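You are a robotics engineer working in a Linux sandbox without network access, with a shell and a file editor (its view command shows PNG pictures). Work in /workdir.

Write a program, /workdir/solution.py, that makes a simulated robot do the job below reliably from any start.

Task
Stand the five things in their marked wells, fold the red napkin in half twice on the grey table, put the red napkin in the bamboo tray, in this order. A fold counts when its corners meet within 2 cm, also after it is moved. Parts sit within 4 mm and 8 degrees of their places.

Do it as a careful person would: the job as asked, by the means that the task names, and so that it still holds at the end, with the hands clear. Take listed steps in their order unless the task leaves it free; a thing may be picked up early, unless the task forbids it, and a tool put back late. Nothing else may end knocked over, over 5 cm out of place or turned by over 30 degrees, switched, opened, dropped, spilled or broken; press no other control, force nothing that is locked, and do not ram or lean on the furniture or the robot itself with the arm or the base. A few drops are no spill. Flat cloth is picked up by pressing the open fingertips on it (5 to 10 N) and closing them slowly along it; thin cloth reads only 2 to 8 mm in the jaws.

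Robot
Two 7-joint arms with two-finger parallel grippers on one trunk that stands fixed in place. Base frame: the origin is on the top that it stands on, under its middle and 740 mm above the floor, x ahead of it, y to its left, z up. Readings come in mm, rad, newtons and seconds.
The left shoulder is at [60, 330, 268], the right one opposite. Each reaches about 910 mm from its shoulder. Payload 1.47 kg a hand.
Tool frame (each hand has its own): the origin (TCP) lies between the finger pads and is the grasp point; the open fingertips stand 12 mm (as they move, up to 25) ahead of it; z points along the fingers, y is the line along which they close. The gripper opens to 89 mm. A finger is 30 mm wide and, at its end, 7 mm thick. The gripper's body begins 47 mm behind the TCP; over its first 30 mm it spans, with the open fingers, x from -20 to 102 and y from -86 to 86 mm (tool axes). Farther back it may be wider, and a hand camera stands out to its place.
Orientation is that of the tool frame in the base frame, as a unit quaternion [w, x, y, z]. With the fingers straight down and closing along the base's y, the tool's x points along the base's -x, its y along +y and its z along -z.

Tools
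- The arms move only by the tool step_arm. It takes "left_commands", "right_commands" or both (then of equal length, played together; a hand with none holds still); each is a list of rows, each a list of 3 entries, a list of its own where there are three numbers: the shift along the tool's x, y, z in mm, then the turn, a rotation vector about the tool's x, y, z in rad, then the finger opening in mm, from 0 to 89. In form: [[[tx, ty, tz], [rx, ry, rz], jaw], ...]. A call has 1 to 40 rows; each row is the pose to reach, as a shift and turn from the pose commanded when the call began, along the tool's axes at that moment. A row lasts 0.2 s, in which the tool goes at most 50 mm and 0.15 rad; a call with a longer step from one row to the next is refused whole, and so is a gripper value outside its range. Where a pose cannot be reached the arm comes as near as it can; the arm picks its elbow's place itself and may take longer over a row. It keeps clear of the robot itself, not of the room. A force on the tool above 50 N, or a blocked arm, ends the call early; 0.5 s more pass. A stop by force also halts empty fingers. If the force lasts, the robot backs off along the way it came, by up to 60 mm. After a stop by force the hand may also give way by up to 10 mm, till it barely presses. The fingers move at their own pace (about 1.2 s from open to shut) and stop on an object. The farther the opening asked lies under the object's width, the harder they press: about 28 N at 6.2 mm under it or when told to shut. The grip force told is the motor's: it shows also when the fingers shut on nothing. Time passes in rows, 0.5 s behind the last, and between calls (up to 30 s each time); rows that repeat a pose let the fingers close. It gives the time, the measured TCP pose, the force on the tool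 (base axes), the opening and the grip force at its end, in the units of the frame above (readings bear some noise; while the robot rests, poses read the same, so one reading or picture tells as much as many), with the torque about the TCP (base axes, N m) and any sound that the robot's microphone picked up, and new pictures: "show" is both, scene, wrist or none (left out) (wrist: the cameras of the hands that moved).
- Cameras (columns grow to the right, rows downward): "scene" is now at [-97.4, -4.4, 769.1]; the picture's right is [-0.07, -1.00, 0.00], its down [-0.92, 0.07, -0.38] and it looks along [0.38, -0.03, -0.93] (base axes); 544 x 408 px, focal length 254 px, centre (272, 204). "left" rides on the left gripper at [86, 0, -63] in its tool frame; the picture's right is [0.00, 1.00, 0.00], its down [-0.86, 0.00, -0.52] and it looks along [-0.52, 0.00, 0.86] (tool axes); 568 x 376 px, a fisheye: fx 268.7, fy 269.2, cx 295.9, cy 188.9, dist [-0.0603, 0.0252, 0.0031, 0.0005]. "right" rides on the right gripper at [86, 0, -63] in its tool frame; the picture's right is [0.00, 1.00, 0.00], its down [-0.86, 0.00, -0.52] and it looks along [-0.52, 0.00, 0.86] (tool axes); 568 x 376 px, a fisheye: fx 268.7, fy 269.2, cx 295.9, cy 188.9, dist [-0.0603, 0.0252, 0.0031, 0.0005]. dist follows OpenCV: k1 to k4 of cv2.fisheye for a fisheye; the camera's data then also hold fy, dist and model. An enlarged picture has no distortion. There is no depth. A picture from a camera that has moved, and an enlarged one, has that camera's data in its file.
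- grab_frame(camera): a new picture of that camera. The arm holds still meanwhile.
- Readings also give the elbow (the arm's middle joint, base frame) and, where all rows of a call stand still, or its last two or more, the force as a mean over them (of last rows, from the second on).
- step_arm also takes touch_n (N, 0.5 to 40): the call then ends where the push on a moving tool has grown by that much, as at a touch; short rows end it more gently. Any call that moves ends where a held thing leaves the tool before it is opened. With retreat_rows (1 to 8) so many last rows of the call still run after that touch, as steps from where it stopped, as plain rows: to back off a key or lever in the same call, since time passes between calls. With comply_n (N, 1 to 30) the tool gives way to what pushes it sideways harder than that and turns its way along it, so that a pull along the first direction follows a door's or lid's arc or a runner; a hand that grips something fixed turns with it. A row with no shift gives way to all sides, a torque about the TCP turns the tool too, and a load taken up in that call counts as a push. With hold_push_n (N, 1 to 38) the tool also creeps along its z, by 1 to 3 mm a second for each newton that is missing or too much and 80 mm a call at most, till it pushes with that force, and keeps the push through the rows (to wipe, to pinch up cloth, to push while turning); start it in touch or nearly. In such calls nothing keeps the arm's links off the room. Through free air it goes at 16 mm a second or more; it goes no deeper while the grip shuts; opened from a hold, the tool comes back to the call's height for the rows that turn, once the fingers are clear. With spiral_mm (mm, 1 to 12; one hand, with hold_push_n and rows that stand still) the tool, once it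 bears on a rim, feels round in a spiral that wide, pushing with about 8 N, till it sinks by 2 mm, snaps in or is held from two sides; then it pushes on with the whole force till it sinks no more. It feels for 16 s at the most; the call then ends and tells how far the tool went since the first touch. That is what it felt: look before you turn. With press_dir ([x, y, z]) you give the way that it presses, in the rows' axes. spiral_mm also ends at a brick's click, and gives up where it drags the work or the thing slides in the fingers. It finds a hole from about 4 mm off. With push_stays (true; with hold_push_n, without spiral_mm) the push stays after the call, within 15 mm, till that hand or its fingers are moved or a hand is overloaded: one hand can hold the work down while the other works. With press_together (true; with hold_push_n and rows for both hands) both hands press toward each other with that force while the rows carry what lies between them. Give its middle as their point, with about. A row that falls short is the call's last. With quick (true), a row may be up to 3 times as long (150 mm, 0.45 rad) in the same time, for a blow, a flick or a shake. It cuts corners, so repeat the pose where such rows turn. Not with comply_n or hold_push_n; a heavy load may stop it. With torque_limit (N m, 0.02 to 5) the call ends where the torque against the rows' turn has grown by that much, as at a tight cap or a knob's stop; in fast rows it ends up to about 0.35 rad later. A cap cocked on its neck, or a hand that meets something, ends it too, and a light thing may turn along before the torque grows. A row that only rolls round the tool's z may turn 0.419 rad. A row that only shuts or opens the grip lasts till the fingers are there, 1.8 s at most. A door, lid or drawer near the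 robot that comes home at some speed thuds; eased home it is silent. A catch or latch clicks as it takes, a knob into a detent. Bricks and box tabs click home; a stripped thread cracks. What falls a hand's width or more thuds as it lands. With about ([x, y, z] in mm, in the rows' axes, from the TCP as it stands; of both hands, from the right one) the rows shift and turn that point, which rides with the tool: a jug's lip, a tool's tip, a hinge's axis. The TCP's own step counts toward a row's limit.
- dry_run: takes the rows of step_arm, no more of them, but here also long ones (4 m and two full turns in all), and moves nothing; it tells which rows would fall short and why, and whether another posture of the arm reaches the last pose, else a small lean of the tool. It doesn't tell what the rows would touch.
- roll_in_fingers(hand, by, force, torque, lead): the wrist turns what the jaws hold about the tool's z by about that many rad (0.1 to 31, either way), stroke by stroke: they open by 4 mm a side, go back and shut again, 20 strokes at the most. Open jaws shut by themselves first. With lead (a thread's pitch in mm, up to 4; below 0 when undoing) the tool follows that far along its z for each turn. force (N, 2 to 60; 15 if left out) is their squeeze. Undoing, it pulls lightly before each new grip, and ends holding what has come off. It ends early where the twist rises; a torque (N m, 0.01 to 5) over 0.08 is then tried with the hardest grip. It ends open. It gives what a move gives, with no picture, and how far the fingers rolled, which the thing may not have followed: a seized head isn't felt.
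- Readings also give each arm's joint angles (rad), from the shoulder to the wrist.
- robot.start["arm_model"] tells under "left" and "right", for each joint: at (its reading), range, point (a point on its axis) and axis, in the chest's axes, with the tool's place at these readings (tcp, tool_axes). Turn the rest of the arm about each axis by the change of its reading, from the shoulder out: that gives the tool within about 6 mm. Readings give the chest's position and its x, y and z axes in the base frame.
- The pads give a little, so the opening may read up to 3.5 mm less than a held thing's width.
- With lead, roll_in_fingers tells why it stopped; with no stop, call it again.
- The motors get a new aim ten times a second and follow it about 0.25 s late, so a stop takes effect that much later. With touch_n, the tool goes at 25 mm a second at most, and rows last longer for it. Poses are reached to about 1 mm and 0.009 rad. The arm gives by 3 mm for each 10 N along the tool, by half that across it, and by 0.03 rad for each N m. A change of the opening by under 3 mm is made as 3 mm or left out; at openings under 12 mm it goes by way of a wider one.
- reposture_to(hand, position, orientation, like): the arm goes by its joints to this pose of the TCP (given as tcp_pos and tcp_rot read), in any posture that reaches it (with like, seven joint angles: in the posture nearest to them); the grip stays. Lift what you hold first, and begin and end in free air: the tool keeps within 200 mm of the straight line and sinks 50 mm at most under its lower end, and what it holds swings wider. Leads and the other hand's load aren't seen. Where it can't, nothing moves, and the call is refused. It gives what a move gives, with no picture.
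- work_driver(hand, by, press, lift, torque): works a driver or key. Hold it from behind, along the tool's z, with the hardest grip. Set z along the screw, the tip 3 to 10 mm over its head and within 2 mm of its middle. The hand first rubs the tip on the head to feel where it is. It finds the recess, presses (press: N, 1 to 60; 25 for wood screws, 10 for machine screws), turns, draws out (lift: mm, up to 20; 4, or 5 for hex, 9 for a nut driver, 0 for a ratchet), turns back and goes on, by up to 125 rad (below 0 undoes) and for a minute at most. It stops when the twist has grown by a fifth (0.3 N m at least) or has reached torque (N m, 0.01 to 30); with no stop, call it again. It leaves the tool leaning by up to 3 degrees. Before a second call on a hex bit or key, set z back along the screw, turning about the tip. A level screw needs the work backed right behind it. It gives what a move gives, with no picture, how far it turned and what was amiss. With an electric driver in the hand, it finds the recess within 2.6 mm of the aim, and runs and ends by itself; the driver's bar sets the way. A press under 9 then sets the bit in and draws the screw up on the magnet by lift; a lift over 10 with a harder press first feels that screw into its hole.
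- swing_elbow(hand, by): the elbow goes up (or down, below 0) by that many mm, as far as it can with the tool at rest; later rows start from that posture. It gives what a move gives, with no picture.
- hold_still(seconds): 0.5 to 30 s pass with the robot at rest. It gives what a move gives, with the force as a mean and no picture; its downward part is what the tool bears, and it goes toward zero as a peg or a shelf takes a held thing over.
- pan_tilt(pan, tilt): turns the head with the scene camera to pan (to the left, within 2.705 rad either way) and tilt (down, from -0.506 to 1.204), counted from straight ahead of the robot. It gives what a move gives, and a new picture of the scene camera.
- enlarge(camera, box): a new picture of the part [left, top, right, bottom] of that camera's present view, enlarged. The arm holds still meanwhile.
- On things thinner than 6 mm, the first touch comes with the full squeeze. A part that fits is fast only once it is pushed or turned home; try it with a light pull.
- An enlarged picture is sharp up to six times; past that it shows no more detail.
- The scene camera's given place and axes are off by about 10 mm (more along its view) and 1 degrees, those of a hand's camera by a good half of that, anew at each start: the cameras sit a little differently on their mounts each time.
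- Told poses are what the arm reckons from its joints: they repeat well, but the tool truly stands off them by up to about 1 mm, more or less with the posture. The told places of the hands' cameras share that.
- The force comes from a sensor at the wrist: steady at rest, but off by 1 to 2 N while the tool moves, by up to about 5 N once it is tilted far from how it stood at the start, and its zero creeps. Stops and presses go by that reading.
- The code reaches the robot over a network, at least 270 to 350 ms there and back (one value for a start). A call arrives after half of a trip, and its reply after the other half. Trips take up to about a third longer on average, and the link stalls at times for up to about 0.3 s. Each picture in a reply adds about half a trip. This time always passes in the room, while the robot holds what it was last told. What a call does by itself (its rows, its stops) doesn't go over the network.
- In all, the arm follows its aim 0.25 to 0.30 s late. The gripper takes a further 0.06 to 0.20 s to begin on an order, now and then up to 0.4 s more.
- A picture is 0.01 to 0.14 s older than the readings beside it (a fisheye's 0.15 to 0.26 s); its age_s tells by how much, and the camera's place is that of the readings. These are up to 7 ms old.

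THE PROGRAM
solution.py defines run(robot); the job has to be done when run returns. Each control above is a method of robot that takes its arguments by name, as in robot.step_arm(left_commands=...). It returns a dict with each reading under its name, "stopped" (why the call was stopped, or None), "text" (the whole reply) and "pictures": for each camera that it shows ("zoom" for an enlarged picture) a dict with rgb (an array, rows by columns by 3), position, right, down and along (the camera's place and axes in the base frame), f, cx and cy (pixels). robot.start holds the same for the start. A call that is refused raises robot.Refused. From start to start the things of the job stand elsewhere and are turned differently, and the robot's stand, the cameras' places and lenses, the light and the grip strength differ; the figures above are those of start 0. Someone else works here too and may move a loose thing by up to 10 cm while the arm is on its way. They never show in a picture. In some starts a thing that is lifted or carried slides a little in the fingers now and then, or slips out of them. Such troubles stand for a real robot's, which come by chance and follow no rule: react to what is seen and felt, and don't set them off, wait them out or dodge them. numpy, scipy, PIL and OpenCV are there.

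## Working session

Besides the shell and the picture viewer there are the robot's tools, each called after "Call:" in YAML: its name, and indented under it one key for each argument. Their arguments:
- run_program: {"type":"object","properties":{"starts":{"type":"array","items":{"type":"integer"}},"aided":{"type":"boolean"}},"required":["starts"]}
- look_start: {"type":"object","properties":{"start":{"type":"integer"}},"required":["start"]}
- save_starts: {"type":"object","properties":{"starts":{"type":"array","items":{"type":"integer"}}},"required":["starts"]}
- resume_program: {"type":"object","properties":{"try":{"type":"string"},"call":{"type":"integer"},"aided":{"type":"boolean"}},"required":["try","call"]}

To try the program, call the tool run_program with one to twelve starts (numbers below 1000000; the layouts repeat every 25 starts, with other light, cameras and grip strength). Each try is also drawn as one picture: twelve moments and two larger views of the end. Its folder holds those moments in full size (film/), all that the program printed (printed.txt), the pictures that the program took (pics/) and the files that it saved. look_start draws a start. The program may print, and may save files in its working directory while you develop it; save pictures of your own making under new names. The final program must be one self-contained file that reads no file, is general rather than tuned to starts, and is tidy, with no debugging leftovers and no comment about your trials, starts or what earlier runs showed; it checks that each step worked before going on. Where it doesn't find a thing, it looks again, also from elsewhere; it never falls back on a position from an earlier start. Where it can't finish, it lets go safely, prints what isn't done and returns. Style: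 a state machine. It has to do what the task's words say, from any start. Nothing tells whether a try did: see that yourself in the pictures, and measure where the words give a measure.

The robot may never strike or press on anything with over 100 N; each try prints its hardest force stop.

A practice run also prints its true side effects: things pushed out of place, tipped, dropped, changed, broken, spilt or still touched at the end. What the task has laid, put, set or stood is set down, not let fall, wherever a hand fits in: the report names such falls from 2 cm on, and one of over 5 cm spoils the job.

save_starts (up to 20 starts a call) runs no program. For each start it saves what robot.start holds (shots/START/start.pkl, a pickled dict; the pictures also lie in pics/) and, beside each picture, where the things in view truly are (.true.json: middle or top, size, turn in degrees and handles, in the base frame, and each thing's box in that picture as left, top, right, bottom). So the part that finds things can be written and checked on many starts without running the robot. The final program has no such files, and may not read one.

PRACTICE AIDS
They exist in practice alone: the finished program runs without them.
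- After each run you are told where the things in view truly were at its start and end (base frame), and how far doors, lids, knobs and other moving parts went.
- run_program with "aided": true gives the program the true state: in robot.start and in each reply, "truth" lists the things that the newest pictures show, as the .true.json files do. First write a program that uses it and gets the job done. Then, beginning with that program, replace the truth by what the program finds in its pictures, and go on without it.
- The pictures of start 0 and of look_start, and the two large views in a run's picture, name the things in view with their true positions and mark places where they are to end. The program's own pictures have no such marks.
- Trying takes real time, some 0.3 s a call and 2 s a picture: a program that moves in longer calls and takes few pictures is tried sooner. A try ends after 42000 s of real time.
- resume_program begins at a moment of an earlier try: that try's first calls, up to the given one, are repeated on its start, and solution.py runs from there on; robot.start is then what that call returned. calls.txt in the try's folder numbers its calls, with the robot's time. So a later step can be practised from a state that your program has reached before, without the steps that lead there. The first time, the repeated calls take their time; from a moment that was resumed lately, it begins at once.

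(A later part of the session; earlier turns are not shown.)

```bash
cd /workdir && cat src/e_hands.py
```

```text
# ---------------------------------------------------------------- handling cloth

PINCH_OPENING = 44.0
PINCH_FORCE = 6.0
CORNER_INSET = 34.0     # of a pinch, along the edge that it closes along
NEAREST = 138.0         # that the two hands come to each other
STRIP_X = 308.0         # the middle of the strip along y on which the napkin is laid
ASIDE = pose_of((400, -480), 300, PI)  # where the right hand waits
SETTLED = "held thing"  # is in the reason for a stop also when cloth only settles in the fingers
SHOULDERS = {"left": (60, 330, 268), "right": (60, -330, 268)}

# A stage is a dict with a pose for each hand that takes part in a move.


def goals_of(*stages):
    return {hand: [stage[hand] for stage in stages] for hand in stages[0]}


def middle_of(stage):
    return np.mean([pose[:2] for pose in stage.values()], axis=0)


def span_of(stage):
    """From the right hand to the left one; zero if only one takes part."""
    poses = list(stage.values())
    return poses[0][:2] - poses[-1][:2]


def lifted(stage, by):
    return {hand: raised(pose, by) for hand, pose in stage.items()}


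def widened(stage, apart):
    """The stage with the hands that far apart."""
    middle, scale = middle_of(stage), apart / max(length(span_of(stage)), 1.0)
    return {hand: shifted(pose, (pose[:2] - middle) * (scale - 1)) for hand, pose in stage.items()}


def stage_of(rig, hands):
    return {hand: rig.pose(hand) for hand in hands}


def tip_pose(xy, z, heading, swing=(0.0, 0.0), opening=0.0):
    """The pose that has the fingertips' middle at a place. swing is the way they lean, and how far."""
    pose = pose_of(xy, z, heading, *turned(swing, -heading))
    pose[:3] -= finger_length(opening) * axes_of(pose)[:, 2]
    return pose


def eased_pose(hand, xy, z, heading, swing=(0.0, 0.0), reach=615):
    """The same for shut fingers; near to or far from its shoulder the hand leans to ease the reach."""
    wrist = np.r_[xy - 270 * np.sin(swing), z + 270 * np.cos(length(swing))] - SHOULDERS[hand]
    excess = max(0.0, length(wrist) - reach) + min(0.0, length(wrist[:2]) - min(222 + z / 2, 310))
    return tip_pose(xy, z, heading, swing + excess / 250 * unit(angle_of(wrist)))


def level_pose(hand, xy, z, heading):
    """The same, but the hand only pitches, so that both fingertips can bear on the table."""
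    swings = np.outer(sorted(np.linspace(-0.52, 0.52, 53), key=abs), unit(heading))
    swing = swings[np.minimum(length(xy - 270 * np.sin(swings) - SHOULDERS[hand][:2]), 232).argmax()]
    return tip_pose(xy, z + 15 * length(swing), heading, swing)


def over_cloth(xy, heading):
    return tip_pose(xy, 10.0, heading)


def below(stage):
    """The hands upright over the cloth, with their fingertips where the stage has them."""
    return {hand: over_cloth((pose[:3] + FINGERTIP * axes_of(pose)[:, 2])[:2], pose[3])
            for hand, pose in stage.items()}


def aloft(stage, z, swing=(0.0, 0.0)):
    """The stage at that height. A hand that reaches far across leans, so that its wrist stays on its own side."""
    def leaning(hand, y):
        side = np.sign(SHOULDERS[hand][1])
        return np.array(swing) - (0, side * np.clip((-side * y - 120) / 330, 0, 0.35))

    return {hand: eased_pose(hand, pose[:2], z, pose[3], leaning(hand, pose[1])) for hand, pose in stage.items()}


def bearing(stage, z=10.0):
    return {hand: level_pose(hand, pose[:2], z, pose[3]) for hand, pose in stage.items()}


def holds_cloth(rig, hand):
    return rig.jaw[hand] == 0 and 0.5 < rig.gap(hand) < 16


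def carry_cloth(rig, stages, stride):
    """Takes held cloth through the stages; one on the way that an arm cannot quite reach is passed by."""
    for _ in range(len(stages) + 1):
        stopped = rig.play(rig.lines(goals_of(*stages), stride))
        if stopped and SETTLED not in stopped or not all(holds_cloth(rig, hand) for hand in stages[0]):
            raise Trouble(stopped or "a hand does not hold the napkin")
        misses = [max(length(rig.measured(hand)[0] - pose[:3]) for hand, pose in stage.items()) for stage in stages]
        if misses[-1] < (3 if stopped else 20):
            return
        stages = stages[np.argmin(misses) + 1:] or stages[-1:]
    raise Trouble("a hand fell short with the napkin")


def lift_off(rig, hands, aside=(0, 0)):
    poses = {hand: shifted(rig.pose(hand), aside) for hand in hands}
    stages = [lifted(poses, 12), aloft(below(poses), 75), aloft(below(poses), 150)]
    if rig.play(rig.lines(goals_of(*stages), 35)):
        rig.move(goals_of(*stages[1:]), 35)


def take_up_position(rig, stages, opening):
    """Brings the hands to the first stage. Returns whether the robot can go on through the others."""
    try:
        rig.park_left()
        rig.travel("right", stages[0].get("right", ASIDE), opening)
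        if "left" in stages[0]:
            rig.travel("left", stages[0]["left"], opening)
    except Trouble:
        return False
    return rig.reaches(goals_of(*stages))


# ---- pinching it up from the table

@dataclass
class Course:
    """How hanging cloth is laid out: the hands go from start along way, sinking, and it trails them."""
    start: np.ndarray
    way: float
    profile: tuple      # how far along, and how high, the fingertips are at each stage
    heading: float      # of the hands, or the opposite of it
    lean: float = 0.0   # of the fingers toward the trailing cloth, at the end
    drift: float = 0.0  # of the start along x, for each mm that the hands are apart


def along_the_table(end, way, drop, heading, **others):
    """For cloth that hangs drop below the fingertips. Its lower edge is dragged, so as not to curl under."""
    profile = ((0, drop + 25), (20, drop), (70, drop - 28), (drop + 25, 34), (drop + 45, 15))
    return Course(end - (drop + 45) * unit(way), way, profile, heading, **others)


def over_the_edge(front, y):
    """Toward the robot from beyond the table, whose edge strokes out what is turned under."""
    profile = ((0, SIDE), (0, 140), (55, 125), (150, 60), (SIDE + 12, 28), (SIDE + 37, 15))
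    return Course(np.array([front + 45, y]), PI, profile, 0.0)


@dataclass
class Handling:
    """A plan for pinching the cloth, lifting it and laying it out anew."""
    pinches: dict
    course: Course
    apart: float = 0.0  # the hands, when they have pinched
    widest: float = 0.0  # and at the most, when they have pulled the cloth taut

    def swung(self, share, apart):
        """The hands on their way from the pinches (share 0) round to the course's start (share 1)."""
        course, stage, turn = self.course, widened(self.pinches, apart), 0.0
        middle, start = middle_of(stage), course.start + (course.drift * apart, 0)
        if len(stage) == 2:
            turn = (course.way + PI / 4) % PI - PI / 4 - wrap(angle_of(span_of(stage)) - PI / 2)
        return {hand: over_cloth(middle + share * (start - middle) + turned(pose[:2] - middle, share * turn),
                                 pose[3] + share * (turn + wrap(2 * (course.heading - pose[3] - turn)) / 2))
                for hand, pose in stage.items()}

    def lifting(self):
        return [aloft(self.swung(share, self.apart - 4), 20 + rise * (self.course.profile[0][1] - 20))
                for share, rise in ((0, 0.2), (0, 0.5), (0.08, 0.8), (0.3, 1), (0.65, 1), (1, 1))]

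    def laying(self, apart):
        course, hanging = self.course, self.swung(1, apart)
        way, run = unit(course.way), course.profile[-1][0]
        return [aloft({hand: shifted(pose, ahead * way) for hand, pose in hanging.items()},
                      z, -course.lean * ahead / run * way) for ahead, z in course.profile]

    def stages(self):
        return [aloft(self.pinches, 150), bearing(self.pinches), bearing(widened(self.pinches, self.apart)),
                *self.lifting(), *self.laying(self.widest)]

    def turned_hands(self):
        """The same plan for each way round that the hands can be."""
        for turns in product((0, PI), repeat=len(self.pinches)):
            yield replace(self, pinches={hand: pose + [0, 0, 0, turn, 0, 0]
                                         for (hand, pose), turn in zip(self.pinches.items(), turns)})


def roomiest(rig, plans, obstacles):
    """Those ways to carry out the plans that the arms can follow, the roomiest first."""
    plans = [way for plan in plans for way in plan.turned_hands()]
    rooms = [rig.room_along(goals_of(*plan.stages()), obstacles) for plan in plans]
    return [plans[i] for i in np.argsort(rooms)[::-1] if rooms[i] > 9]


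def edge_pinch(place, along, side):
    """A pinch that closes along an edge, which has the cloth to its left (side 1) or right (-1)."""
    inward = along + side * PI / 2
    return over_cloth(place + 14 * unit(inward), inward)


def corner_pinch(tip, side):
    """A pinch at a tip, on the edge that leaves it (side 1) or comes to it (-1)."""
    return edge_pinch(tip.place + CORNER_INSET * unit(tip.edges[side]), tip.edges[side], side)


def spreadings(one, other, widest, front, limit):
    """Plans for laying the cloth out, same face up and short of y = limit, by two pinches in their
    order on the outline: over the table's edge, and either way along the table."""
    drop, apart = SIDE - 30, max(length(one[:2] - other[:2]) - PINCH_OPENING, NEAREST)
    courses = [over_the_edge(front, limit - SIDE / 2),
               *[along_the_table(np.array([front - 74, y]), way, drop, PI / 2, drift=-0.5)
                 for y, way in ((limit - drop - 43, -PI / 2), (limit - 25, PI / 2))]]
    return [Handling(dict(zip(HANDS, order)), course, apart, max(widest, apart))
            for order, course in zip(((one, other), (one, other), (other, one)), courses)]


def side_spreadings(first, second, front, limit):
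    """By the two corners of a side that lies smooth."""
    one, other = corner_pinch(first, 1), corner_pinch(second, -1)
    return spreadings(one, other, length(one[:2] - other[:2]) - PINCH_OPENING + 25, front, limit)


def rough_spreadings(outline, first, second, inset, front, limit):
    """By the edge between two tips. Only the surer corner is pinched itself, for a tip that is a fold
    would keep its crease; the other hand stays inset from its tip."""
    edge, steps = stretch(outline, first, second), int(inset / OUTLINE_STEP)
    pinches, run = [], len(edge) * OUTLINE_STEP - PINCH_OPENING
    for tip, other, side in ((first, second, 1), (second, first, -1)):
        if tip.trust > other.trust:
            pinches.append(corner_pinch(tip, side))
            run -= CORNER_INSET
        else:
            place, way, _ = fit_line(edge[::side][steps - 10:steps + 11])
            pinches.append(edge_pinch(place, angle_of(way), side))
            run -= inset
    roomy = length(pinches[0][:2] - pinches[1][:2]) > NEAREST and run > NEAREST
    return spreadings(*pinches, min(run + 50, SIDE - 80), front, limit)[1:] if roomy else []


def draggings(pinch, limit):
    """By one hand; a corner comes to lie at the trailing end."""
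    course = along_the_table(np.array([STRIP_X, limit - 25]), PI / 2, SIDE + 40, PI / 2)
    return [Handling({hand: pinch}, course) for hand in HANDS]


def halvings(ends, y):
    """Plans for lifting the cloth by the line between two places on its edges, so that it hangs
    doubled, and for laying it down with the fold at y."""
    along = angle_of(ends[1] - ends[0])
    poses = [over_cloth(end + side * 16 * unit(along), along) for end, side in zip(ends, (1, -1))]
    apart = length(poses[0][:2] - poses[1][:2])
    course = along_the_table(np.array([STRIP_X, y + PINCH_OPENING / 2]), -PI / 2, (SIDE - PINCH_OPENING) / 2,
                             0.0, lean=0.5)
    return [Handling(dict(zip(HANDS, order)), course, apart, apart - 4) for order in (poses, poses[::-1])]


def work_on_cloth(rig, start, end, openings, force):
    """Goes from one stage to the other, and from one opening to the other, with the fingertips pressed down.

    Returns why it stopped, or None.
    """
    farthest = max(length((end[hand] - start[hand])[:4] * (1, 1, 0, 60)) for hand in start)
    shares = np.r_[np.zeros(8), np.linspace(0, 1, int(max(np.ptp(openings) / 4, farthest / 6)) + 2)[1:], 1]
    jaws = openings[0] + shares * (openings[1] - openings[0])
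    stages = [{hand: raised(pose + share * (end[hand] - pose), finger_length(jaw) - finger_length(jaws[0]))
               for hand, pose in start.items()} for share, jaw in zip(shares, jaws)]
    return rig.play(goals_of(*stages), dict.fromkeys(start, jaws), hold_push_n=force)


def take_hold(rig, plan):
    """Shuts the fingertips along the cloth, which raises a ridge; a hand that gets none tries again."""
    pinches, drawn = bearing(plan.pinches), bearing(widened(plan.pinches, plan.apart))
    for opening in PINCH_OPENING + np.array([0, 6, 14]):
        rig.move(goals_of(lifted(pinches, 25), pinches), 35, opening)
        if work_on_cloth(rig, pinches, drawn, (opening, 0), PINCH_FORCE):
            rig.set_jaws(pinches, 0)
        rig.play(goals_of(lifted(stage_of(rig, pinches), 14)))
        pinches = {hand: pose for hand, pose in pinches.items() if not 1.35 < rig.gap(hand) < 16}
        if not pinches:
            return
        rig.set_jaws(pinches, opening)
    raise Trouble("the napkin does not come up in the fingers")


def smooth_out(rig, hands):
    """Undoes the pinches. The hands come down inward, so that the loose ends trail outward; then the
    fingers open pressed on the cloth, and the outer ones draw the ridges out."""
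    stage, opening = below(stage_of(rig, hands)), PINCH_OPENING + 12
    apart = length(span_of(stage))
    start = bearing(widened(stage, apart - 14), 4)
    rig.play(rig.lines(goals_of(bearing(stage, 14), start), 6))
    work_on_cloth(rig, start, bearing(widened(stage, apart + opening + 3), 4), (0, opening), 4)


# ---- taking it by its faces where it juts over the table's front edge

OVERHANG = 26.0
EDGE_OPENING = 84.0
SCOOP_LEAN = 0.68
SCOOP_HEIGHT = 11.0
OUTWARD = {"left": PI / 2, "right": -PI / 2}    # headings that keep the cameras apart


def side_places(side, inward=0.0):
    """For each hand, a place by one end of a side of the folded cloth, which runs from right to left."""
    along = angle_of(side[1] - side[0])
    return {hand: side.mean(0) + out * unit(along) + inward * unit(along + PI / 2)
            for hand, out in zip(HANDS, (66.5, -66.5))}


def leaning_stage(places, z, lean, opening=0.0):
    """The hands side by side, leaning toward -x, each with its lower fingertip at its place
    and its upper one clear of the table."""
    stage = {}
    for hand, place in places.items():
        inward = np.array([-np.sign(lean), 0.0, 0.0]) * opening / 2
        pose = eased_pose(hand, place + inward[:2], z, OUTWARD[hand], np.array([-lean, 0.0]), 640)
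        _, across, ahead = axes_of(pose).T
        upward = across * np.sign(across[2]) * opening / 2
        pose[:3] += (FINGERTIP - finger_length(opening)) * ahead + upward - inward
        stage[hand] = raised(pose, max(0.0, SCOOP_HEIGHT - z - 2 * upward[2]))
    return stage


def moved(places, x, y=0.0):
    return {hand: place + (x, y) for hand, place in places.items()}


def between(places, others, share):
    return {hand: place + share * (others[hand] - place) for hand, place in places.items()}


def pressing_stage(side, inward):
    """The hands over the cloth, that far inward of the two ends of a side, where they can slide it."""
    turn = angle_of(side[1] - side[0]) - PI / 2
    return {hand: raised(over_cloth(place, OUTWARD[hand] + turn), 6)
            for hand, place in side_places(side, inward).items()}


def scooping(places):
    """Stages that bring a finger of each hand down past the jutting cloth, in under it, and up to the
    places; the last three brush the cloth outward and upward, so that it comes to lie along the pads."""
    sweep = ((-3, -41), (6, -20), (8, 6), (0, SCOOP_HEIGHT))
    return ([leaning_stage(moved(places, 40), z, 0.35, EDGE_OPENING) for z in (130, -17)]
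            + [leaning_stage(moved(places, out), z, SCOOP_LEAN, EDGE_OPENING) for out, z in sweep])


def scoop_up(rig, places):
    """Lifts the jutting cloth on one finger of each hand, and shuts the other on it."""
    stages, jaws = scooping(places), np.r_[np.linspace(EDGE_OPENING, 0, 13)[1:], 0, 0]
    rig.move(goals_of(*stages[1:3]), 22)
    rig.move(goals_of(*stages[3:]), 8)
    stages = [leaning_stage(places, SCOOP_HEIGHT, SCOOP_LEAN, jaw) for jaw in jaws]
    if rig.play(goals_of(*stages), dict.fromkeys(places, jaws)):
        rig.move(goals_of(stages[-1]), 5)


def turning_over(start, end):
    """Stages that carry the held end in an arc over the rest of the cloth; the third is the highest."""
    return [leaning_stage(between(start, end, share), z, lean) for share, z, lean in (
        (0.07, 48, 0.4), (0.22, 95, 0.3), (0.45, 120, 0.15), (0.7, 104, 0), (0.9, 58, -0.15), (1, 16, -0.2))]


def stowing(start, end):
    """Stages that lift the folded cloth clear, take it over the tray and draw it out on its floor."""
    hang = SIDE / 2 - OVERHANG
    over = moved(end, -hang - 20)
    return [leaning_stage(places, z, 0.4) for places, z in (
        (moved(start, -12), 50), (moved(start, -45), 125), (moved(start, -85), hang + 50),
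        (between(moved(start, -85), over, 0.5), hang + 55), (over, hang + 45), (moved(over, 3), hang + 12),
        (moved(over, 50), hang - 22), (moved(end, -30), 50), (end, TRAY_FLOOR + 15))]


def let_go(rig, places, z, lean):
    """Draws the lower finger out from under the cloth's end, which settles, and lifts the hands."""
    shares, back = np.linspace(0, 1, 7)[1:], 30 * np.sign(lean)
    stages = [leaning_stage(moved(places, share * back), z, lean, 28 * share) for share in shares]
    rig.play(goals_of(*stages), dict.fromkeys(places, 28 * shares))
    rig.move(goals_of(leaning_stage(moved(places, 1.15 * back), z + 20, lean, 28),
                      leaning_stage(moved(places, back), 75, lean, 28),
                      leaning_stage(moved(places, 40 if lean < 0 else 0), HOVER, 0.2, 28)), 25)
```

```bash
cd /workdir && sed -n 1,300p src/f_job.py
```

```text
# ---------------------------------------------------------------- the job

# Poses of the right hand from which its camera looks.
LOOKOUTS = (pose_of((323, -200), 315, PI, 0.3), pose_of((452, -80), 322, PI, 0.41),
            pose_of((323, 100), 315, PI, 0.3))
OVERVIEWS = (pose_of((510, -330), 250, 2.85, 0.92), pose_of((440, -540), 260, 2.05, 0.92),
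             pose_of((450, -100), 260, -2.1, 0.92))
WELL_VIEWS = (((-50, -20), 130, -0.3, 0.0), ((-90, -60), 140, 1.7, 0.6), ((-10, -40), 170, 2.97, 0.54))

WELL_ORDER = (3, 4, 2, 1, 0)    # in which the fingers have room beside the filled wells
SEATED = 8.0                    # a thing that stops no higher than this over its seat is in its well
NEARLY_OPEN = 0.97 * SIDE ** 2  # the area that such a napkin covers
OVERTURN = 1.1                  # cloth lags behind the fingertips that turn it
MOST_TROUBLES = 14
MOST_HANDLINGS = 8
MOST_SPREADS = 18
MOST_SCOOPS = 3


class Job:
    """The state machine: each state is a method that returns the next one."""

    def __init__(self, robot):
        self.rig = Rig(robot)
        self.troubles = 0
        self.handlings = 0              # of fallen things
        self.tray = None                # x, y, turn
        self.wells = {}                 # label: number of its well
        self.waiting = list(KINDS)      # the things that are not in their wells yet
        self.places = {}                # kind: where it stands on the table
        self.in_doubt = False           # whether a thing may have fallen
        self.fallen = None              # kind, place, turn
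        self.cloth = None               # places that the napkin covers meanwhile
        self.held = None                # the thing in the right hand
        self.grip = None                # the pose in which it was gripped
        self.upright = None             # its axis, in the tool frame
        self.front = None               # the x of the table's front edge
        self.areas = []                 # that the napkin covered before each spreading
        self.last_hold = np.zeros(2)    # where the hands last let go of the napkin
        self.repeats = 0                # how often in a row they have held that side
        self.stroked = False            # whether it was last drawn over the table's edge
        self.folds = 0
        self.turned = False             # whether the twice folded napkin has its loose corners in front
        self.slides = 0
        self.scoops = 0                 # that were let go again
        self.outline = None
        self.tips = []
        self.corners = None             # of the folded napkin
        self.stowed = False

    def run(self):
        state = self.locate_tray
        while state:
            try:
                state = state()
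            except (Trouble, self.rig.robot.Refused) as trouble:
                print("Trouble:", trouble)
                self.troubles += 1
                state = self.recover if self.troubles <= MOST_TROUBLES + 2 else None
        self.report()

    def report(self):
        undone = [f"the {kind.name} is not in its well" for kind in self.waiting]
        undone += ["the napkin is not folded twice"] * (self.folds < 2)
        undone += ["the napkin is not in the tray"] * (not self.stowed)
        print("Not done: " + "; ".join(undone) + "." if undone else "The job is done.")

    # ---- after trouble

    def recover(self):
        """Sets down what the hands hold, lifts them clear, and starts over from looking."""
        rig = self.rig
        if self.held and self.still_held():
            self.put_back()
        self.held, self.in_doubt = None, True
        if any(holds_cloth(rig, hand) for hand in HANDS):
            self.lay_down()
        for hand in HANDS:
            if rig.gap(hand) < 80:
                rig.set_jaws([hand], min(89.0, max(30.0, rig.gap(hand) + 14)))
        rig.play(rig.lines({hand: [hovering(rig.pose(hand))] for hand in HANDS}, 25))
        return self.locate_tray if self.troubles < MOST_TROUBLES else None

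    def still_held(self):
        return abs(self.rig.gap("right") - 2 * self.held.radius + 1) < 4.5

    def put_back(self):
        """Stands the held thing where it was taken from or, if there is no way there, where the hand is."""
        rig, pose = self.rig, self.rig.pose("right")
        way = carry_poses(self.held, self.grip, self.well_of(self.held), pose[3])
        by_the_middle = [way[1]] if pose[1] > way[1][1] else []
        try:
            rig.move({"right": [raised(pose, max(0.0, way[0][2] - pose[2]))]}, 30)
            for stop in (*by_the_middle, way[0]):
                rig.travel("right", raised(stop, 40))
            rig.move({"right": [raised(self.grip, 30)]}, 30)
        except Trouble as trouble:
            print("Trouble:", trouble)
        pose = rig.pose("right")
        rig.feel({"right": [raised(pose, self.grip[2] - 8 - pose[2])]}, 3, 3)

    def lay_down(self):
        """Lowers cloth that still hangs in the fingers onto the free part of the table."""
        rig = self.rig
        stage = stage_of(rig, [hand for hand in HANDS if holds_cloth(rig, hand)])
        for hand in set(HANDS) - set(stage):
            rig.play(rig.lines({hand: [raised(rig.pose(hand), 60)]}))
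            rig.park_left() if hand == "left" else rig.travel(hand, ASIDE)
        shift = (STRIP_X, self.free_limit() - 170) - middle_of(stage)
        high = {hand: eased_pose(hand, pose[:2], max(pose[2], 330), pose[3]) for hand, pose in stage.items()}
        over, low = [{hand: eased_pose(hand, pose[:2] + shift + (0, on), z, pose[3]) for hand, pose in stage.items()}
                     for on, z in ((-60, 330), (90, 80))]
        rig.play(rig.lines(goals_of(high, over, low), 35))
        rig.feel(goals_of(lifted(stage_of(rig, stage), -62)), 5, 5)

    # ---- the tray

    def sight_tray(self):
        """Finds the tray roughly; a closer measure of it is kept unless it has moved."""
        self.rig.park_left()
        for pose in (*LOOKOUTS[::-1], *OVERVIEWS):
            self.rig.travel("right", pose, 89)
            tray = find_tray(self.rig.look("right"))
            if tray is not None:
                if self.tray is None or length((tray - self.tray) * (1, 1, 150)) > 14:
                    self.tray = tray
                return
        raise Trouble("the tray does not show")

    def locate_tray(self):
        self.sight_tray()
        return self.measure_wells if self.waiting else self.feel_table_edge

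    def measure_wells(self):
        """Sees the empty wells from three sides, which also tells how the hand's camera sits."""
        rig, sightings, fix = self.rig, [], self.rig.fix["right"]
        empty = [self.wells[kind.label] for kind in self.waiting] if self.wells else list(range(5))
        for offset, z, heading, pitch in WELL_VIEWS:
            pose = pose_of(on_tray(self.tray, offset), z, heading + self.tray[2], pitch)
            rig.travel("right", hovering(pose) if len(empty) < 5 else pose, 89)
            wells, reach = on_tray(self.tray, WELLS), 14 if sightings or self.wells else 35
            around = corners_of(wells.min(0) - reach - 25, wells.max(0) + reach + 25)
            view = rig.look("right", at_height(around, WELL_TOP))
            found = find_wells(view, self.tray, empty, reach)
            if len(found) >= (1 if self.wells else 3):
                sightings.append((view, list(found), view.project(at_height(list(found.values()), WELL_TOP))))
                self.tray, rig.fix["right"], miss = calibrate(sightings, self.tray, fix, bool(self.wells))
                if miss > 3:
                    rig.fix["right"] = fix
                    raise Trouble("the wells do not lie in their row")
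        if len(sightings) < (1 if self.wells else 3):
            raise Trouble("the wells do not show")
        self.wells = self.wells or read_labels(view, self.tray)
        self.waiting.sort(key=lambda kind: WELL_ORDER.index(self.wells[kind.label]))
        return self.survey_things

    def well_of(self, kind):
        return on_tray(self.tray, WELLS[self.wells[kind.label]])

    # ---- the five things

    def survey_things(self):
        """Finds the things that are still to be placed. In doubt it looks farther, and for fallen ones too."""
        views, plan = [], Plan((-56, -560), (540, self.tray[1] + 125 if self.in_doubt else 60), 2.0)
        free = np.all([length(plan.places - post) > radius for post, radius in (
            ((0, 0), 120), (self.rig.arms["left"].foot, 145), (self.rig.arms["right"].foot, 75),
            *[(self.well_of(kind), 38) for kind in KINDS if kind not in self.waiting])], axis=0)
        for pose in OVERVIEWS + LOOKOUTS * self.in_doubt:
            self.rig.travel("right", pose, 89)
            views.append(self.rig.look("right"))
        self.places = find_things(views, self.waiting, plan, free & (plan.places[..., 0] > 40))
        missing = [kind for kind in self.waiting if kind not in self.places]
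        if not self.in_doubt:
            self.in_doubt = bool(missing)
            return self.survey_things if missing else self.pick
        lying = {kind: find_fallen(views, kind, plan, free, np.radians(np.arange(0, 180, 12)))
                 for kind in missing or self.waiting[:1]}
        kind = max(lying, key=lambda kind: lying[kind][0])
        if lying[kind][0] > LEAST_LYING_SCORE + 0.07 * (not missing):
            self.places.pop(kind, None)
            self.fallen, self.cloth = (kind, *lying[kind][1:]), CLOTH_PLAN.places[red_patches(views[-2], 10.0) > 0]
            return self.stand_up
        if not self.places:
            raise Trouble(f"the {kind.name} does not show")
        return self.pick

    def floor_at(self, place):
        if beyond_tray(self.tray, place) > 0:
            return 0.0
        return TRAY_FLOOR if turned(place - self.tray[:2], -self.tray[2])[0] > TRAY_OPEN[0, 0] else WELL_TOP

    def obstacles(self):
        """The things that stand on the table or in their wells, as (kind, place, floor)."""
        return ([(kind, place, 0.0) for kind, place in self.places.items()]
                + [(kind, self.well_of(kind), TRAY_FLOOR) for kind in KINDS if kind not in self.waiting])

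    def has_room(self, kind, pose):
        """Whether the right hand can come down to the pose, open for the kind."""
        arm = self.rig.arms["right"]
        if clearance(pose, kind.opening, self.obstacles()) < 4 or arm.foot_room(pose, kind.opening) < FOOT_ROOM:
            return False
        postures = [arm.posture(stop) for stop in (pose, hovering(pose))]
        return all(joints is not None and room_between(arm.balls(joints), MAST_BALLS) > 0 for joints in postures)

    def free_spots(self, kind):
        """Places on the bare table, each with a heading for the hand, the roomiest first."""
        rated = []
        for spot in Plan((280, -380), (441, -219), 40.0).places.reshape(-1, 2):
            room = min([length(self.cloth - spot).min(initial=200) - 30]
                       + [length(place - spot) - other.radius - 40 for other, place, _ in self.obstacles()])
            for heading in np.arange(12) * PI / 6:
                hand = clearance(stood_up(kind, spot, heading), 89, self.obstacles())
                rated.append((min(room, hand, 45) - 0.05 * length(spot - (360, -300)), spot, heading))
        return [(spot, heading) for _, spot, heading in sorted(rated, key=lambda entry: -entry[0])]

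    def grip_for_fallen(self):
        """Looks at the fallen thing's ends. Returns a grip, and whether that is the one to stand it up by."""
        rig, (kind, place, turn) = self.rig, self.fallen
        floor, ways = self.floor_at(place), []
        for pitch, heading in product((FALLEN_PITCH, 0.1, 0.5), (turn, turn + PI)):
            grip = fallen_grip(kind, place, floor, heading, pitch)
            if not self.has_room(kind, grip) or ways and pitch != FALLEN_PITCH:
                continue
            rig.travel("right", hovering(grip), kind.opening)
            rig.move({"right": [raised(grip, 85)]})
            view = rig.look("right")
            rig.move({"right": [hovering(grip)]})
            plan = Plan(place - 70, place + 71, 2.0)
            near = np.all(np.abs(turned(plan.places - place, -heading)) < (22, 12), axis=-1)
            score, *closer = find_fallen([view], kind, plan, near, heading + np.radians(np.arange(-20, 21, 5)), floor)
            seen, heading = closer if score > LEAST_LYING_SCORE else (place, heading)
            seen = seen - 0.7 * turned(seen - place, -heading)[0] * unit(heading)
            marks = end_marks(view, kind, seen, floor, heading) if pitch == FALLEN_PITCH else 0.0
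            ways.append((marks, fallen_grip(kind, seen, floor, heading, pitch)))
        if not ways:
            raise Trouble(f"there is no way to grip the fallen {kind.name}")
        marks, grip = max(ways, key=lambda way: way[0])
        return grip, len(ways) == 2 or marks > LEAST_MARKS

    def way_to_free_spot(self, kind, grip, standing):
        """Poses that take a fallen thing to where it stands, or lies with both its ends in reach."""
        rig = self.rig
        for spot, heading in self.free_spots(kind):
            heading = grip[3] + wrap(heading - grip[3])
            goal = stood_up(kind, spot, heading) if standing else fallen_grip(kind, spot, 0.0, heading, grip[4])
            later = [] if standing else [fallen_grip(kind, spot, 0.0, heading + turn) for turn in (0, PI)]
            way = [hovering(grip), hovering(goal), raised(goal, 16)]
            if all(self.has_room(kind, pose) for pose in (goal, *later)) and rig.can_follow("right", way):
                return way
        raise Trouble(f"there is no room for the fallen {kind.name}")

    def stand_up(self):
        """Stands the fallen thing on a free spot; if its top is out of reach, first lays it there."""
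        rig, kind = self.rig, self.fallen[0]
        grip, standing = self.grip_for_fallen()
        rig.travel("right", hovering(grip), kind.opening)
        if not rig.can_follow("right", [grip]):
            rig.repose("right", rig.arms["right"].posture(hovering(grip)))
        way = self.way_to_free_spot(kind, grip, standing)
        rig.move({"right": [raised(grip, 30)]}, 25)
        rig.feel({"right": [grip]}, 4, 4)
        rig.set_jaws(["right"], 2 * kind.radius - 8)
        self.held, self.grip = kind, rig.pose("right")
        if not self.still_held():
            raise Trouble(f"the {kind.name} is not in the fingers")
        rig.move({"right": way}, 30)
        rig.feel({"right": [raised(way[-1], -32)]}, 3, 3)
        rig.set_jaws(["right"], kind.opening)
        self.held, back = None, approach_pose(rig.pose("right"))
        rig.move({"right": [back, hovering(back)]}, 25)
        self.handlings += 1
        return self.survey_things if self.handlings < MOST_HANDLINGS else None

    def approach(self):
        """Brings the open hand near a thing that it can grip. Returns its kind, hold and heading."""
        rig, placing = self.rig, PLACING_HEADING + self.tray[2]
        for kind, place in self.places.items():
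            others = [entry for entry in self.obstacles() if entry[0] is not kind]
            ways = ways_to_grip(rig.arms["right"], kind, place, others, self.well_of(kind), placing)
            for hold, heading in islice(ways, 12):
                grip = grip_pose(hold, place, self.floor_at(place), heading)
                try:
                    rig.travel("right", approach_pose(grip), kind.opening)
                except Trouble:
                    continue
                carry = carry_poses(hold, grip, self.well_of(kind), placing)
                if rig.reaches({"right": [raised(grip, 40), grip, *carry[:2]]}):
                    return kind, hold, heading
        raise Trouble("there is no way to grip a thing")

    def pick(self):
        rig = self.rig
        kind, hold, heading = self.approach()
        floor = self.floor_at(self.places[kind])
        place = trace_top(rig.look("right"), kind, self.places[kind], floor, 10.0)
        if place is None:
            raise Trouble(f"the {kind.name} is not where it was seen")
        self.grip = grip_pose(hold, place, floor, heading)
```

```bash
cd /workdir && sed -n 300,610p src/f_job.py
```

```text
        self.grip = grip_pose(hold, place, floor, heading)
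        rig.move({"right": [raised(self.grip, 60), self.grip]}, 22)
        rig.set_jaws(["right"], 2 * kind.radius - 8)
        self.held, self.upright = hold, rig.measured("right")[1].T @ UP
        if not self.still_held():
            raise Trouble(f"the {kind.name} is not in the fingers")
        return self.carry

    def carry(self):
        way = carry_poses(self.held, self.grip, self.well_of(self.held), PLACING_HEADING + self.tray[2])
        self.rig.move({"right": way}, 35)
        if not self.still_held():
            raise Trouble(f"the {self.held.name} has left the fingers")
        return self.place

    def aim_at_well(self):
        """The pose that has the held thing's foot over its well, from one picture of both."""
        rig, kind = self.rig, self.held
        number, pose = self.wells[kind.label], rig.pose("right")
        top = pose[:2] + kind.reach * unit(pose[3])
        view = rig.look("right", np.vstack([
            at_height(top + ring(8) * (kind.top + 10), CARRY_HEIGHT + kind.height),
            at_height(self.well_of(kind) + ring(8) * (kind.top + 20), WELL_TOP)]))
        well = find_wells(view, self.tray, [number], 6).get(number)
        top = trace_top(view, kind, top, CARRY_HEIGHT, 6.0, np.ones(view.rgb.shape[:2], np.float32))
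        if well is None or top is None:
            raise Trouble(f"the {kind.name} and its well do not both show")
        self.tray[:2] += well - self.well_of(kind)
        foot = top - kind.height * (rig.measured("right")[1] @ self.upright)[:2]
        return shifted(pose, well - foot)

    def lower_to(self, seat):
        """Lowers the held thing by touch, more firmly once it has entered its well. Returns what is lacking."""
        for force in (3, 9):
            self.rig.feel({"right": [raised(seat, -4)]}, 2.5, force)
            if not self.still_held():
                raise Trouble(f"the {self.held.name} has left the fingers")
            lacking = self.rig.measured("right")[0][2] - seat[2]
            if not SEATED < lacking < WELL_TOP - TRAY_FLOOR - 4.5:
                break
        return lacking

    def place(self):
        """Stands the thing in its well; where it meets the rim, it is tried round the spot where it sank farthest."""
        rig, kind, above = self.rig, self.held, self.aim_at_well()
        low = raised(above, WELL_TOP + 8 - CARRY_HEIGHT)
        rig.move({"right": [above, raised(low, 10)]}, 25)
        least, offsets = np.inf, [np.zeros(2)]
        while offsets:
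            offset = offsets.pop(0)
            rig.move({"right": [shifted(low, offset)]}, 5)
            lacking = self.lower_to(raised(shifted(above, offset), TRAY_FLOOR - CARRY_HEIGHT))
            if lacking < SEATED:
                rig.set_jaws(["right"], 2 * kind.radius + 12)
                rig.move({"right": [shifted(above, offset)]}, 25)
                return self.check_seat
            rig.move({"right": [shifted(low, offset)]}, 10)
            if lacking < least - 2:
                least, offsets = lacking, [*(offset + 2.0 * ring(6)), *(offset + 4.2 * ring(10))]
        raise Trouble(f"the {kind.name} does not go into its well")

    def check_seat(self):
        """Looks for the thing's top over its well, from farther back if it does not show."""
        rig, kind, self.held = self.rig, self.held, None
        pose = rig.pose("right")
        for back, up in ((0, 0), (40, 20), (20, 70)):
            rig.travel("right", raised(shifted(pose, -back * unit(pose[3])), up), 89 if back else None)
            top = trace_top(rig.look("right"), kind, self.well_of(kind), TRAY_FLOOR, 5.0)
            if top is not None and length(top - self.well_of(kind)) < 5:
                self.waiting, self.in_doubt = [other for other in self.waiting if other.name != kind.name], False
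                return self.survey_things if self.waiting else self.feel_table_edge
        raise Trouble(f"the {kind.name} does not show in its well")

    # ---- the napkin

    def free_limit(self):
        """The y up to which the table is free for the napkin."""
        return min(100.0, on_tray(self.tray, corners_of(-TRAY_SIZE / 2, TRAY_SIZE / 2))[:, 1].min() - 35)

    def feel_table_edge(self):
        """Finds the table's front edge with the side of the shut fingers."""
        rig, y = self.rig, self.free_limit() - 300
        for x in () if self.front else (540, 590, 640):
            below = tip_pose((x, y), -10, 0.0)
            rig.travel("right", hovering(below), 0)
            rig.move({"right": [raised(below, 45)]})
            if not rig.feel({"right": [below]}, 5, 3) and rig.feel({"right": [shifted(below, (-110, 0))]}, 4, 2):
                self.front = rig.measured("right")[0][0] - 15
            rig.move({"right": [shifted(raised(rig.pose("right"), 6), (6, 0)), hovering(rig.pose("right"))]})
            if self.front:
                break
        if not self.front:
            raise Trouble("the table's front edge is not to be felt")
        return self.survey_napkin

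    def safe_ways(self, plans):
        """The ways to carry out the plans that keep the hands off the tray and what stands in it."""
        seated = np.c_[at_height(on_tray(self.tray, WELLS), 52), WELL_RADII + 10]
        rim = evenly(on_tray(self.tray, corners_of(*TRAY_OPEN)), 5.0)
        return roomiest(self.rig, [plan for plan in plans if all(
            pose[0] + 12 + 16 * abs(np.sin(pose[3])) < self.front and length(rim - pose[:2]).min() > 42
            for pose in plan.pinches.values())], seated)

    def napkin_outlines(self, poses, count, z=1.0):
        """The napkin's outline from that many of the poses."""
        self.rig.park_left()
        outlines = []
        for pose in (*poses, *OVERVIEWS):
            self.rig.travel("right", pose, 89)
            outline = napkin_outline(self.rig.look("right"), z)
            outlines += [] if outline is None else [outline]
            if len(outlines) == count:
                return outlines
        raise Trouble("the napkin does not show")

    def survey_napkin(self):
        """Checks the folds that were made; without any, checks whether the napkin lies open."""
        if self.folds:
            self.outline, = self.napkin_outlines(LOOKOUTS[1:], 1, 2.0 * self.folds)
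            self.corners = folded_corners(self.outline, self.folds, self.front)
            if self.corners is not None:
                if self.folds == 2 and not self.turned:
                    return self.turn_round
                if length(self.corners[:2] - self.jutting_side()).max() > 5 + self.slides + 2 * self.scoops:
                    return self.slide_out
                self.slides = 0
                return self.fold_again if self.folds == 1 else self.stow
            self.folds = 0
        first, self.outline, last = self.napkin_outlines(LOOKOUTS, 3)
        self.tips = tips_of(self.outline, (first, last))
        slack = max(0, sum(area > NEARLY_OPEN for area in self.areas) - 2)
        return self.fold_once if lies_open(self.outline, self.stroked, slack) else self.spread

    def reach_for(self, plans):
        """Brings the hands over the pinches of the first plan that the robot can carry out."""
        for plan in islice(plans, 10):
            if take_up_position(self.rig, plan.stages(), PINCH_OPENING):
                self.check_unmoved(next(reversed(plan.pinches)))
                return plan
        return None

    def check_unmoved(self, hand):
        flat = self.folds or area_of(self.outline) > NEARLY_OPEN
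        if has_moved(self.rig.look(hand), self.outline, 25 if flat else 55):
            raise Trouble("the napkin is not where it was seen")

    def times_held(self, plan):
        return self.repeats * (length(middle_of(plan.pinches) - self.last_hold) < 70)

    def ways_to_spread(self):
        """By a smooth side, over the table's edge if it can be; or else by what seems an edge; where
        that has not helped for a while, with one hand. A side that was just held would keep its flaws."""
        outline, table = self.outline, (self.front, self.free_limit())
        plans = [(stray + 14 * (plan.course.way != PI) + 20 * self.times_held(plan), plan)
                 for stray, *pair in smooth_sides(outline, self.tips)
                 for plan in side_spreadings(*pair, *table) if self.times_held(plan) < 2]
        for _, plan in sorted(plans, key=lambda entry: entry[0]):
            yield from self.safe_ways([plan])[:2]
        if len(self.areas) % 4 or max(self.areas[-2:]) > 0.55 * SIDE ** 2:
            for insets, held in (((55, 80), 0), ((55, 105), 1)):
                for pair, inset in product(likely_edges(outline, self.tips)[:7], insets):
                    plans = rough_spreadings(outline, *pair, inset, *table)
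                    yield from self.safe_ways(plan for plan in plans if self.times_held(plan) <= held)[:1]
        for tip in sorted(self.tips, key=lambda tip: -tip.trust):
            yield from self.safe_ways(draggings(corner_pinch(tip, 1), table[1]))[:1]
        yield from self.safe_ways(draggings(over_cloth(outline.mean(0), PI / 2), table[1]))

    def spread(self):
        """Hangs the napkin from an edge, pulls it taut and lays it out on the table."""
        rig = self.rig
        self.areas.append(area_of(self.outline))
        if len(self.areas) > MOST_SPREADS:
            return None
        plan = self.reach_for(self.ways_to_spread())
        if plan is None:
            raise Trouble("there is no way to take hold of the napkin")
        self.stroked = False
        take_hold(rig, plan)
        carry_cloth(rig, plan.lifting(), 45)
        rig.feel(goals_of(plan.laying(plan.widest)[0]), 4, 2.5)
        taut = length(span_of(below(stage_of(rig, plan.pinches))))
        carry_cloth(rig, plan.laying(taut - 5), 35)
        self.repeats, self.last_hold = self.times_held(plan) + 1, middle_of(stage_of(rig, plan.pinches))
        smooth_out(rig, plan.pinches)
        lift_off(rig, plan.pinches)
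        self.stroked = plan.course.way == PI
        return self.survey_napkin

    def fold_once(self):
        """Lifts the napkin by its middle line and lays it down doubled, along x."""
        rig, y = self.rig, self.free_limit() - 205
        plan = self.reach_for(way for ends in middle_lines(self.outline, self.tips)
                              for way in self.safe_ways(halvings(ends, y))[:2])
        if plan is None:
            return self.spread
        self.stroked = False
        take_hold(rig, plan)
        carry_cloth(rig, plan.lifting(), 25)
        carry_cloth(rig, plan.laying(plan.widest), 25)
        self.repeats, self.last_hold = 2, middle_of(stage_of(rig, HANDS))
        rig.set_jaws(HANDS, 26)
        lift_off(rig, HANDS, (0, -26))
        self.folds = 1
        return self.survey_napkin

    def jutting_side(self):
        """Where the folded napkin's front side has to lie to be taken by its faces."""
        side, x = self.corners[:2], self.front + OVERHANG
        middle, half = np.clip(side[:, 1].mean(), -45, self.free_limit() - 90), length(side[1] - side[0]) / 2
        return np.array([[x, middle - half], [x, middle + half]])

    def slide_out(self):
        """Presses on the folded napkin and slides it until its end juts over the table's front edge."""
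        rig = self.rig
        self.slides += 1
        inward = SIDE / self.folds - 50 if self.corners[:2, 0].mean() > self.front + OVERHANG else 50
        start, end = pressing_stage(self.corners[:2], inward), pressing_stage(self.jutting_side(), inward)
        if not take_up_position(rig, [lifted(start, 125), start, end], 30):
            self.folds = 0
            raise Trouble("there is no way to slide the napkin")
        self.check_unmoved("right")
        rig.move(goals_of(lifted(start, 25), start), 35)
        work_on_cloth(rig, start, end, (30, 30), 4)
        lift_off(rig, HANDS)
        return self.survey_napkin

    def take_jutting_end(self):
        """Returns where the fingertips hold the napkin's front end.

        Where the jaws do not read the thickness of its layers, they let it go again and None is returned.
        """
        rig = self.rig
        places = {hand: np.array([self.front + 5, y]) for hand, (_, y) in side_places(self.corners[:2]).items()}
        if not take_up_position(rig, scooping(places), EDGE_OPENING):
            raise Trouble("the hands cannot reach under the napkin")
        self.check_unmoved("right")
        scoop_up(rig, places)
        excess = np.array([rig.gap(hand) for hand in HANDS]) - LAYER * 2 ** self.folds
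        least = -0.7 * self.folds
        if np.all((excess > least) & (excess < 2.2)) or self.scoops >= MOST_SCOOPS and excess.min() > least:
            self.scoops = 0
            return places
        let_go(rig, places, SCOOP_HEIGHT, SCOOP_LEAN)
        self.scoops += 1
        if self.scoops > MOST_SCOOPS:
            raise Trouble("the napkin's layers are not in the fingers")
        return None

    def fold_again(self):
        """Turns the jutting end over, so that its loose corners come onto those of the other end.

        What the fingers have drawn in while they shut shows in how far the other end has followed.
        """
        rig, places = self.rig, side_places(self.corners[:1:-1])
        head, tail = [edges_at(self.outline, corner) for corner in self.corners[1:3]]
        head[0] = max(head[0], tail[0] + SIDE + 1)
        start = self.take_jutting_end()
        if start is None:
            return self.survey_napkin
        end = moved(places, *(tail - places["left"] + (head - start["left"]) * (1, -1) + (5, 0)))
        carry_cloth(rig, turning_over(start, moved(end, 16))[:3], 25)
        outline = napkin_outline(rig.look("right"), 2.0)
        drawn = np.zeros(2) if outline is None else edges_at(outline, tail + (8, 0)) - tail
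        end = moved(end, 2 * drawn[0], drawn[1])
        carry_cloth(rig, turning_over(start, end)[3:], 25)
        let_go(rig, end, 16, -0.2)
        self.folds, self.turned = 2, False
        return self.survey_napkin

    def turn_round(self):
        """Presses on the twice folded napkin and turns it until its loose corners lie in front."""
        rig, middle = self.rig, self.corners.mean(0)
        turn = OVERTURN * (PI / 2 + angle_of(self.corners[1] - self.corners[0]))
        heading = angle_of(middle - rig.arms["right"].foot) + turn / 2
        start, *way, end = [{"right": over_cloth(middle, heading - share * turn)} for share in (0, 0.4, 0.75, 1)]
        if not take_up_position(rig, [lifted(start, 125), start, *way], EDGE_OPENING):
            raise Trouble("there is no way to turn the napkin")
        self.check_unmoved("right")
        rig.move(goals_of(lifted(start, 25), start), 35)
        work_on_cloth(rig, start, end, (EDGE_OPENING, EDGE_OPENING), 5)
        lift_off(rig, start)
        self.turned = True
        return self.survey_napkin

    def stow(self):
        """Takes the folded napkin by its loose corners and lays it in the tray."""
        rig = self.rig
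        self.sight_tray()
        start = self.take_jutting_end()
        if start is None:
            return self.survey_napkin
        end = side_places(on_tray(self.tray, np.array([[90, -103], [90, 63]])))
        carry_cloth(rig, stowing(start, end), 28)
        let_go(rig, end, TRAY_FLOOR + 15, 0.4)
        return self.check_tray

    def check_tray(self):
        outline, = self.napkin_outlines(LOOKOUTS[::-1], 1, TRAY_FLOOR + 4)
        self.stowed = beyond_tray(self.tray, outline).max() < 5 and folded_corners(outline, 2, self.front) is not None
        return None if self.stowed else self.survey_napkin


def run(robot):
    Job(robot).run()
```

```bash
cd /workdir && ls dev runs | head -150 | tr '\n' ' '; echo; cat dev/t52.py; cat dev/log.py; cat dev/lim.py; cat dev/spy.py
```

```text
dev: base.py c1.py e1.py e2.py e3.py e4.py e5.py e6.py e7.py e8.py fix.py fixed.py hands.py k1.py k2.py k3.py k4.py kin.py lib.py lim.py log.py ly.py m.py mont.py outl.pkl p1.py pv.py pv2.py pv3.py q.py queue.txt r1.py show.sh spy.py spy2.py src_old src_old2 sub.py sum.py t1.py t10.py t11.py t12.py t13.py t14.py t2.py t20.py t21.py t22.py t23.py t24.py t25.py t26.py t27.py t28.py t29.py t3.py t30.py t31.py t32.py t33.py t34.py t35.py t36.py t4.py t40.py t41.py t42.py t43.py t44.py t45.py t46.py t47.py t5.py t50.py t51.py t52.py t53.py t54.py t55.py t56.py t57.py t58.py t59.py t6.py t60.py t61.py t62.py t63.py t64.py t7.py t8.py t9.py trace.py v1.py vw.py whole.py x.py y.py z.py zj.py zv.py  runs: 002_start1 004_start0 005_start0 006_start10 006_start15 006_start3 006_start7 007_start3 008_start7 009_start0 009_start1 009_start3 010_start15 011_start0 011_start11 011_start12 011_start14 011_start19 011_start2 011_start20 011_start22 011_start23 011_start24 011_start5 011_start8 012_start0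 012_start14 012_start22 012_start5 013_start0 014_start0 014_start14 014_start22 014_start23 014_start5 014_start8 015_start0 015_start22 016_start5 017_start5 018_start5 019_start0 019_start1 019_start11 019_start13 
import re,ast,glob,sys,numpy as np
np.set_printoptions(precision=0,suppress=True)
L=np.linalg.norm
rows=[]
for f in sorted(g for r in sys.argv[1:] for g in glob.glob(f'runs/{r}_*/log.txt')):
    last=None;p=None;g=None;k=0
    for l in open(f):
        if l.startswith('Trouble'): p=None
        if l.startswith('   TRUE'):
            c=np.array(ast.literal_eval(re.search(r'\[\[.*\]\]',l).group(0)),float)
            if p and p[0]!='half' and len(p[1])==2 and g: rows.append((f[5:-8],k,last,p,g,c))
            last=c;p=None
        m=re.match(r'   pinch (\w+) (\{.*\})',l)
        if m: p=(m.group(1),ast.literal_eval(m.group(2)));k+=1;g=None
        m=re.match(r'   pinched (\[.*\])',l)
        if m: g=ast.literal_eval(m.group(1))
for r,k,c0,(kind,P),g,c in rows:
    a,b=P['left'][3],P['right'][3]
    if (a-b)%2==0: continue
    d0=L(c0[a,:2]-c0[b,:2]); 
    ta,tb=(2*a-b)%4,(2*b-a)%4
    clean=abs(d0-331)<7 and max(c0[a,2],c0[b,2])<5 and all(29<=P[h][4]<=42 for h in P) and max(g)<2.6
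    u=c[a,:2]-c[b,:2]; w=L(u); u/=w; m=(c[a,:2]+c[b,:2])/2; v=np.array([-u[1],u[0]]); v*=np.sign(v@(c[ta,:2]-m))
    way='edge' if kind=='edge' else '+y' if m[1]>0 else '-y'
    loc=lambda i,s:(round(s*u@(c[i,:2]-m)-166),round(v@(c[i,:2]-m)-332),int(c[i,2]))
    cen=c0[:,:2].mean(0); inw=lambda h:'in ' if np.cos(P[h][1]-np.arctan2(*(cen-P[h][0])[::-1]))>0 else 'out'
    m0=(c0[a,:2]+c0[b,:2])/2-cen; side=['front','left ','back ','right'][int(round(np.arctan2(m0[1],m0[0])/(np.pi/2)))%4]
    print('CLEAN' if clean else 'dirty',way.ljust(4),side,r[:3],r[9:].ljust(2),k,'held',a,b,inw('left'),inw('right'),'w',round(d0),'->',round(w),'z',int(c[a,2]),int(c[b,2]),'| trail',round(L(c[ta,:2]-c[tb,:2])),loc(ta,1),loc(tb,-1), '| before',round(L(c0[ta,:2]-c0[tb,:2])),round(L(c0[ta,:2]-c0[a,:2])),round(L(c0[b,:2]-c0[tb,:2])))
import sys, pickle, time, traceback
np.set_printoptions(precision=2, suppress=True, linewidth=170)
class Logged:
    """dev wrapper: logs calls"""
    def __init__(s, robot):
        s.r = robot; s.start = robot.start; s.Refused = robot.Refused; s.n = 0; s.f = open('calls.log', 'w'); s.truth = robot.start.get('truth'); s.t0=time.time()
        if len(s.start.get('pictures', {})) < 3:
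            s.start = dict(s.start); s.start['pictures'] = dict(pickle.load(open('/workdir/shots/0/start.pkl', 'rb'))['pictures'], **s.start.get('pictures', {}))
    nap = None
    def __getattr__(s, name):
        def call(**kw):
            r = getattr(s.r, name)(**kw); s.n += 1
            if r.get('truth'): s.truth = r['truth']
            o = {k: (len(v) if k.endswith('commands') else v) for k, v in kw.items() if k not in ('like', 'orientation')}
            line = f"{s.n} {name} {o} real {time.time()-s.t0:.0f}"
            if 'right_tcp_pos' in r:
                hs = [h for h in HANDS if h + '_commands' in kw or kw.get('hand') == h]
                line += f" t={r['clock']} " + ' '.join(f"|{h[0]} {r[h+'_tcp_pos']} F{r[h+'_force']} gap {r[h+'_finger_gap']} gf {r[h+'_grip_force']}" for h in hs) + f" {r['stopped']}"
            keys = ('clock','left_','right_','chest','head','left joints','right joints','left elbow','right elbow')
            if name not in ('enlarge','grab_frame'):
                for l in r['text'].split('\n'):
                    if l and not l.startswith(keys) and 'every row is in reach' not in l: line += '\n      > ' + l[:330]
            print(line, file=s.f, flush=True)
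            return r
        return call
    def true(s, name):
        for t in s.truth or []:
            if t['name'] == name: return t
def keep(name, obj):
    pickle.dump(obj, open(name + '.pkl', 'wb'))
VIEWS = []
_look = Rig.look
def look_logged(self, camera, around=None):
    v = _look(self, camera, around)
    VIEWS.append(dict(picture=dict(v.picture, rgb=cv2.imencode('.png', np.asarray(v.picture['rgb'], np.uint8))[1]), hand=v.hand, fix=self.fix[camera].copy(), camera=camera, truth=self.robot.truth, n=self.robot.n, tag=getattr(self, 'tag', '')))
    return v
Rig.look = look_logged
def dev_run(main):
    def run(robot):
        sys.stdout = open('log.txt', 'w', buffering=1)
        try: main(Logged(robot))
        except Exception: traceback.print_exc(file=sys.stdout)
        for i in range(0, len(VIEWS), 70): keep('views' + (str(i // 70) if i else ''), VIEWS[i:i + 70])
    return run
MOST_TROUBLES=7; MOST_SPREADS=11
CAP=140*60
_lg=Logged.__getattr__
def _capped(s,name):
    if time.time()-s.t0>CAP: raise RuntimeError('WALL CAP')
    return _lg(s,name)
Logged.__getattr__=_capped
# dev: extra pictures around the face grip and the releases
def snap(rig, tag, hands=('left',), jaw=True):
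    old = getattr(rig, 'tag', '')
    for hand in hands:
        rig.tag = tag
        if jaw:
            r = rig.robot.enlarge(camera=hand, box=[110, 90, 480, 340]); v = r['pictures']['zoom']
            VIEWS.append(dict(picture=dict(v, rgb=cv2.imencode('.png', np.asarray(v['rgb'], np.uint8))[1]), n=rig.robot.n, tag=tag))
        else: rig.look(hand)
    rig.tag = old; t = rig.robot.true('red napkin')
    if t: c = np.array(t['own_corners']); print('   SNAP', tag, c.astype(int).tolist(), 'max', length(c[:, None] - c).max().round(), [rig.gap(h) for h in HANDS])
_play = Rig.play
def _play2(self, tracks, jaws=None, **o):
    if jaws and len(tracks) == 2 and np.ndim(jaws['left']) and len(jaws['left']) == 14 and jaws['left'][0] > 70: snap(self, 'before', HANDS)
    return _play(self, tracks, jaws, **o)
Rig.play = _play2
_scoop2 = scoop_up
def scoop_up(rig, *a):
    try: return _scoop2(rig, *a)
    finally: snap(rig, 'scooped', HANDS)
_letgo = let_go
def let_go(rig, *a):
    snap(rig, 'down'); _letgo(rig, *a); snap(rig, 'laid', jaw=False)
```

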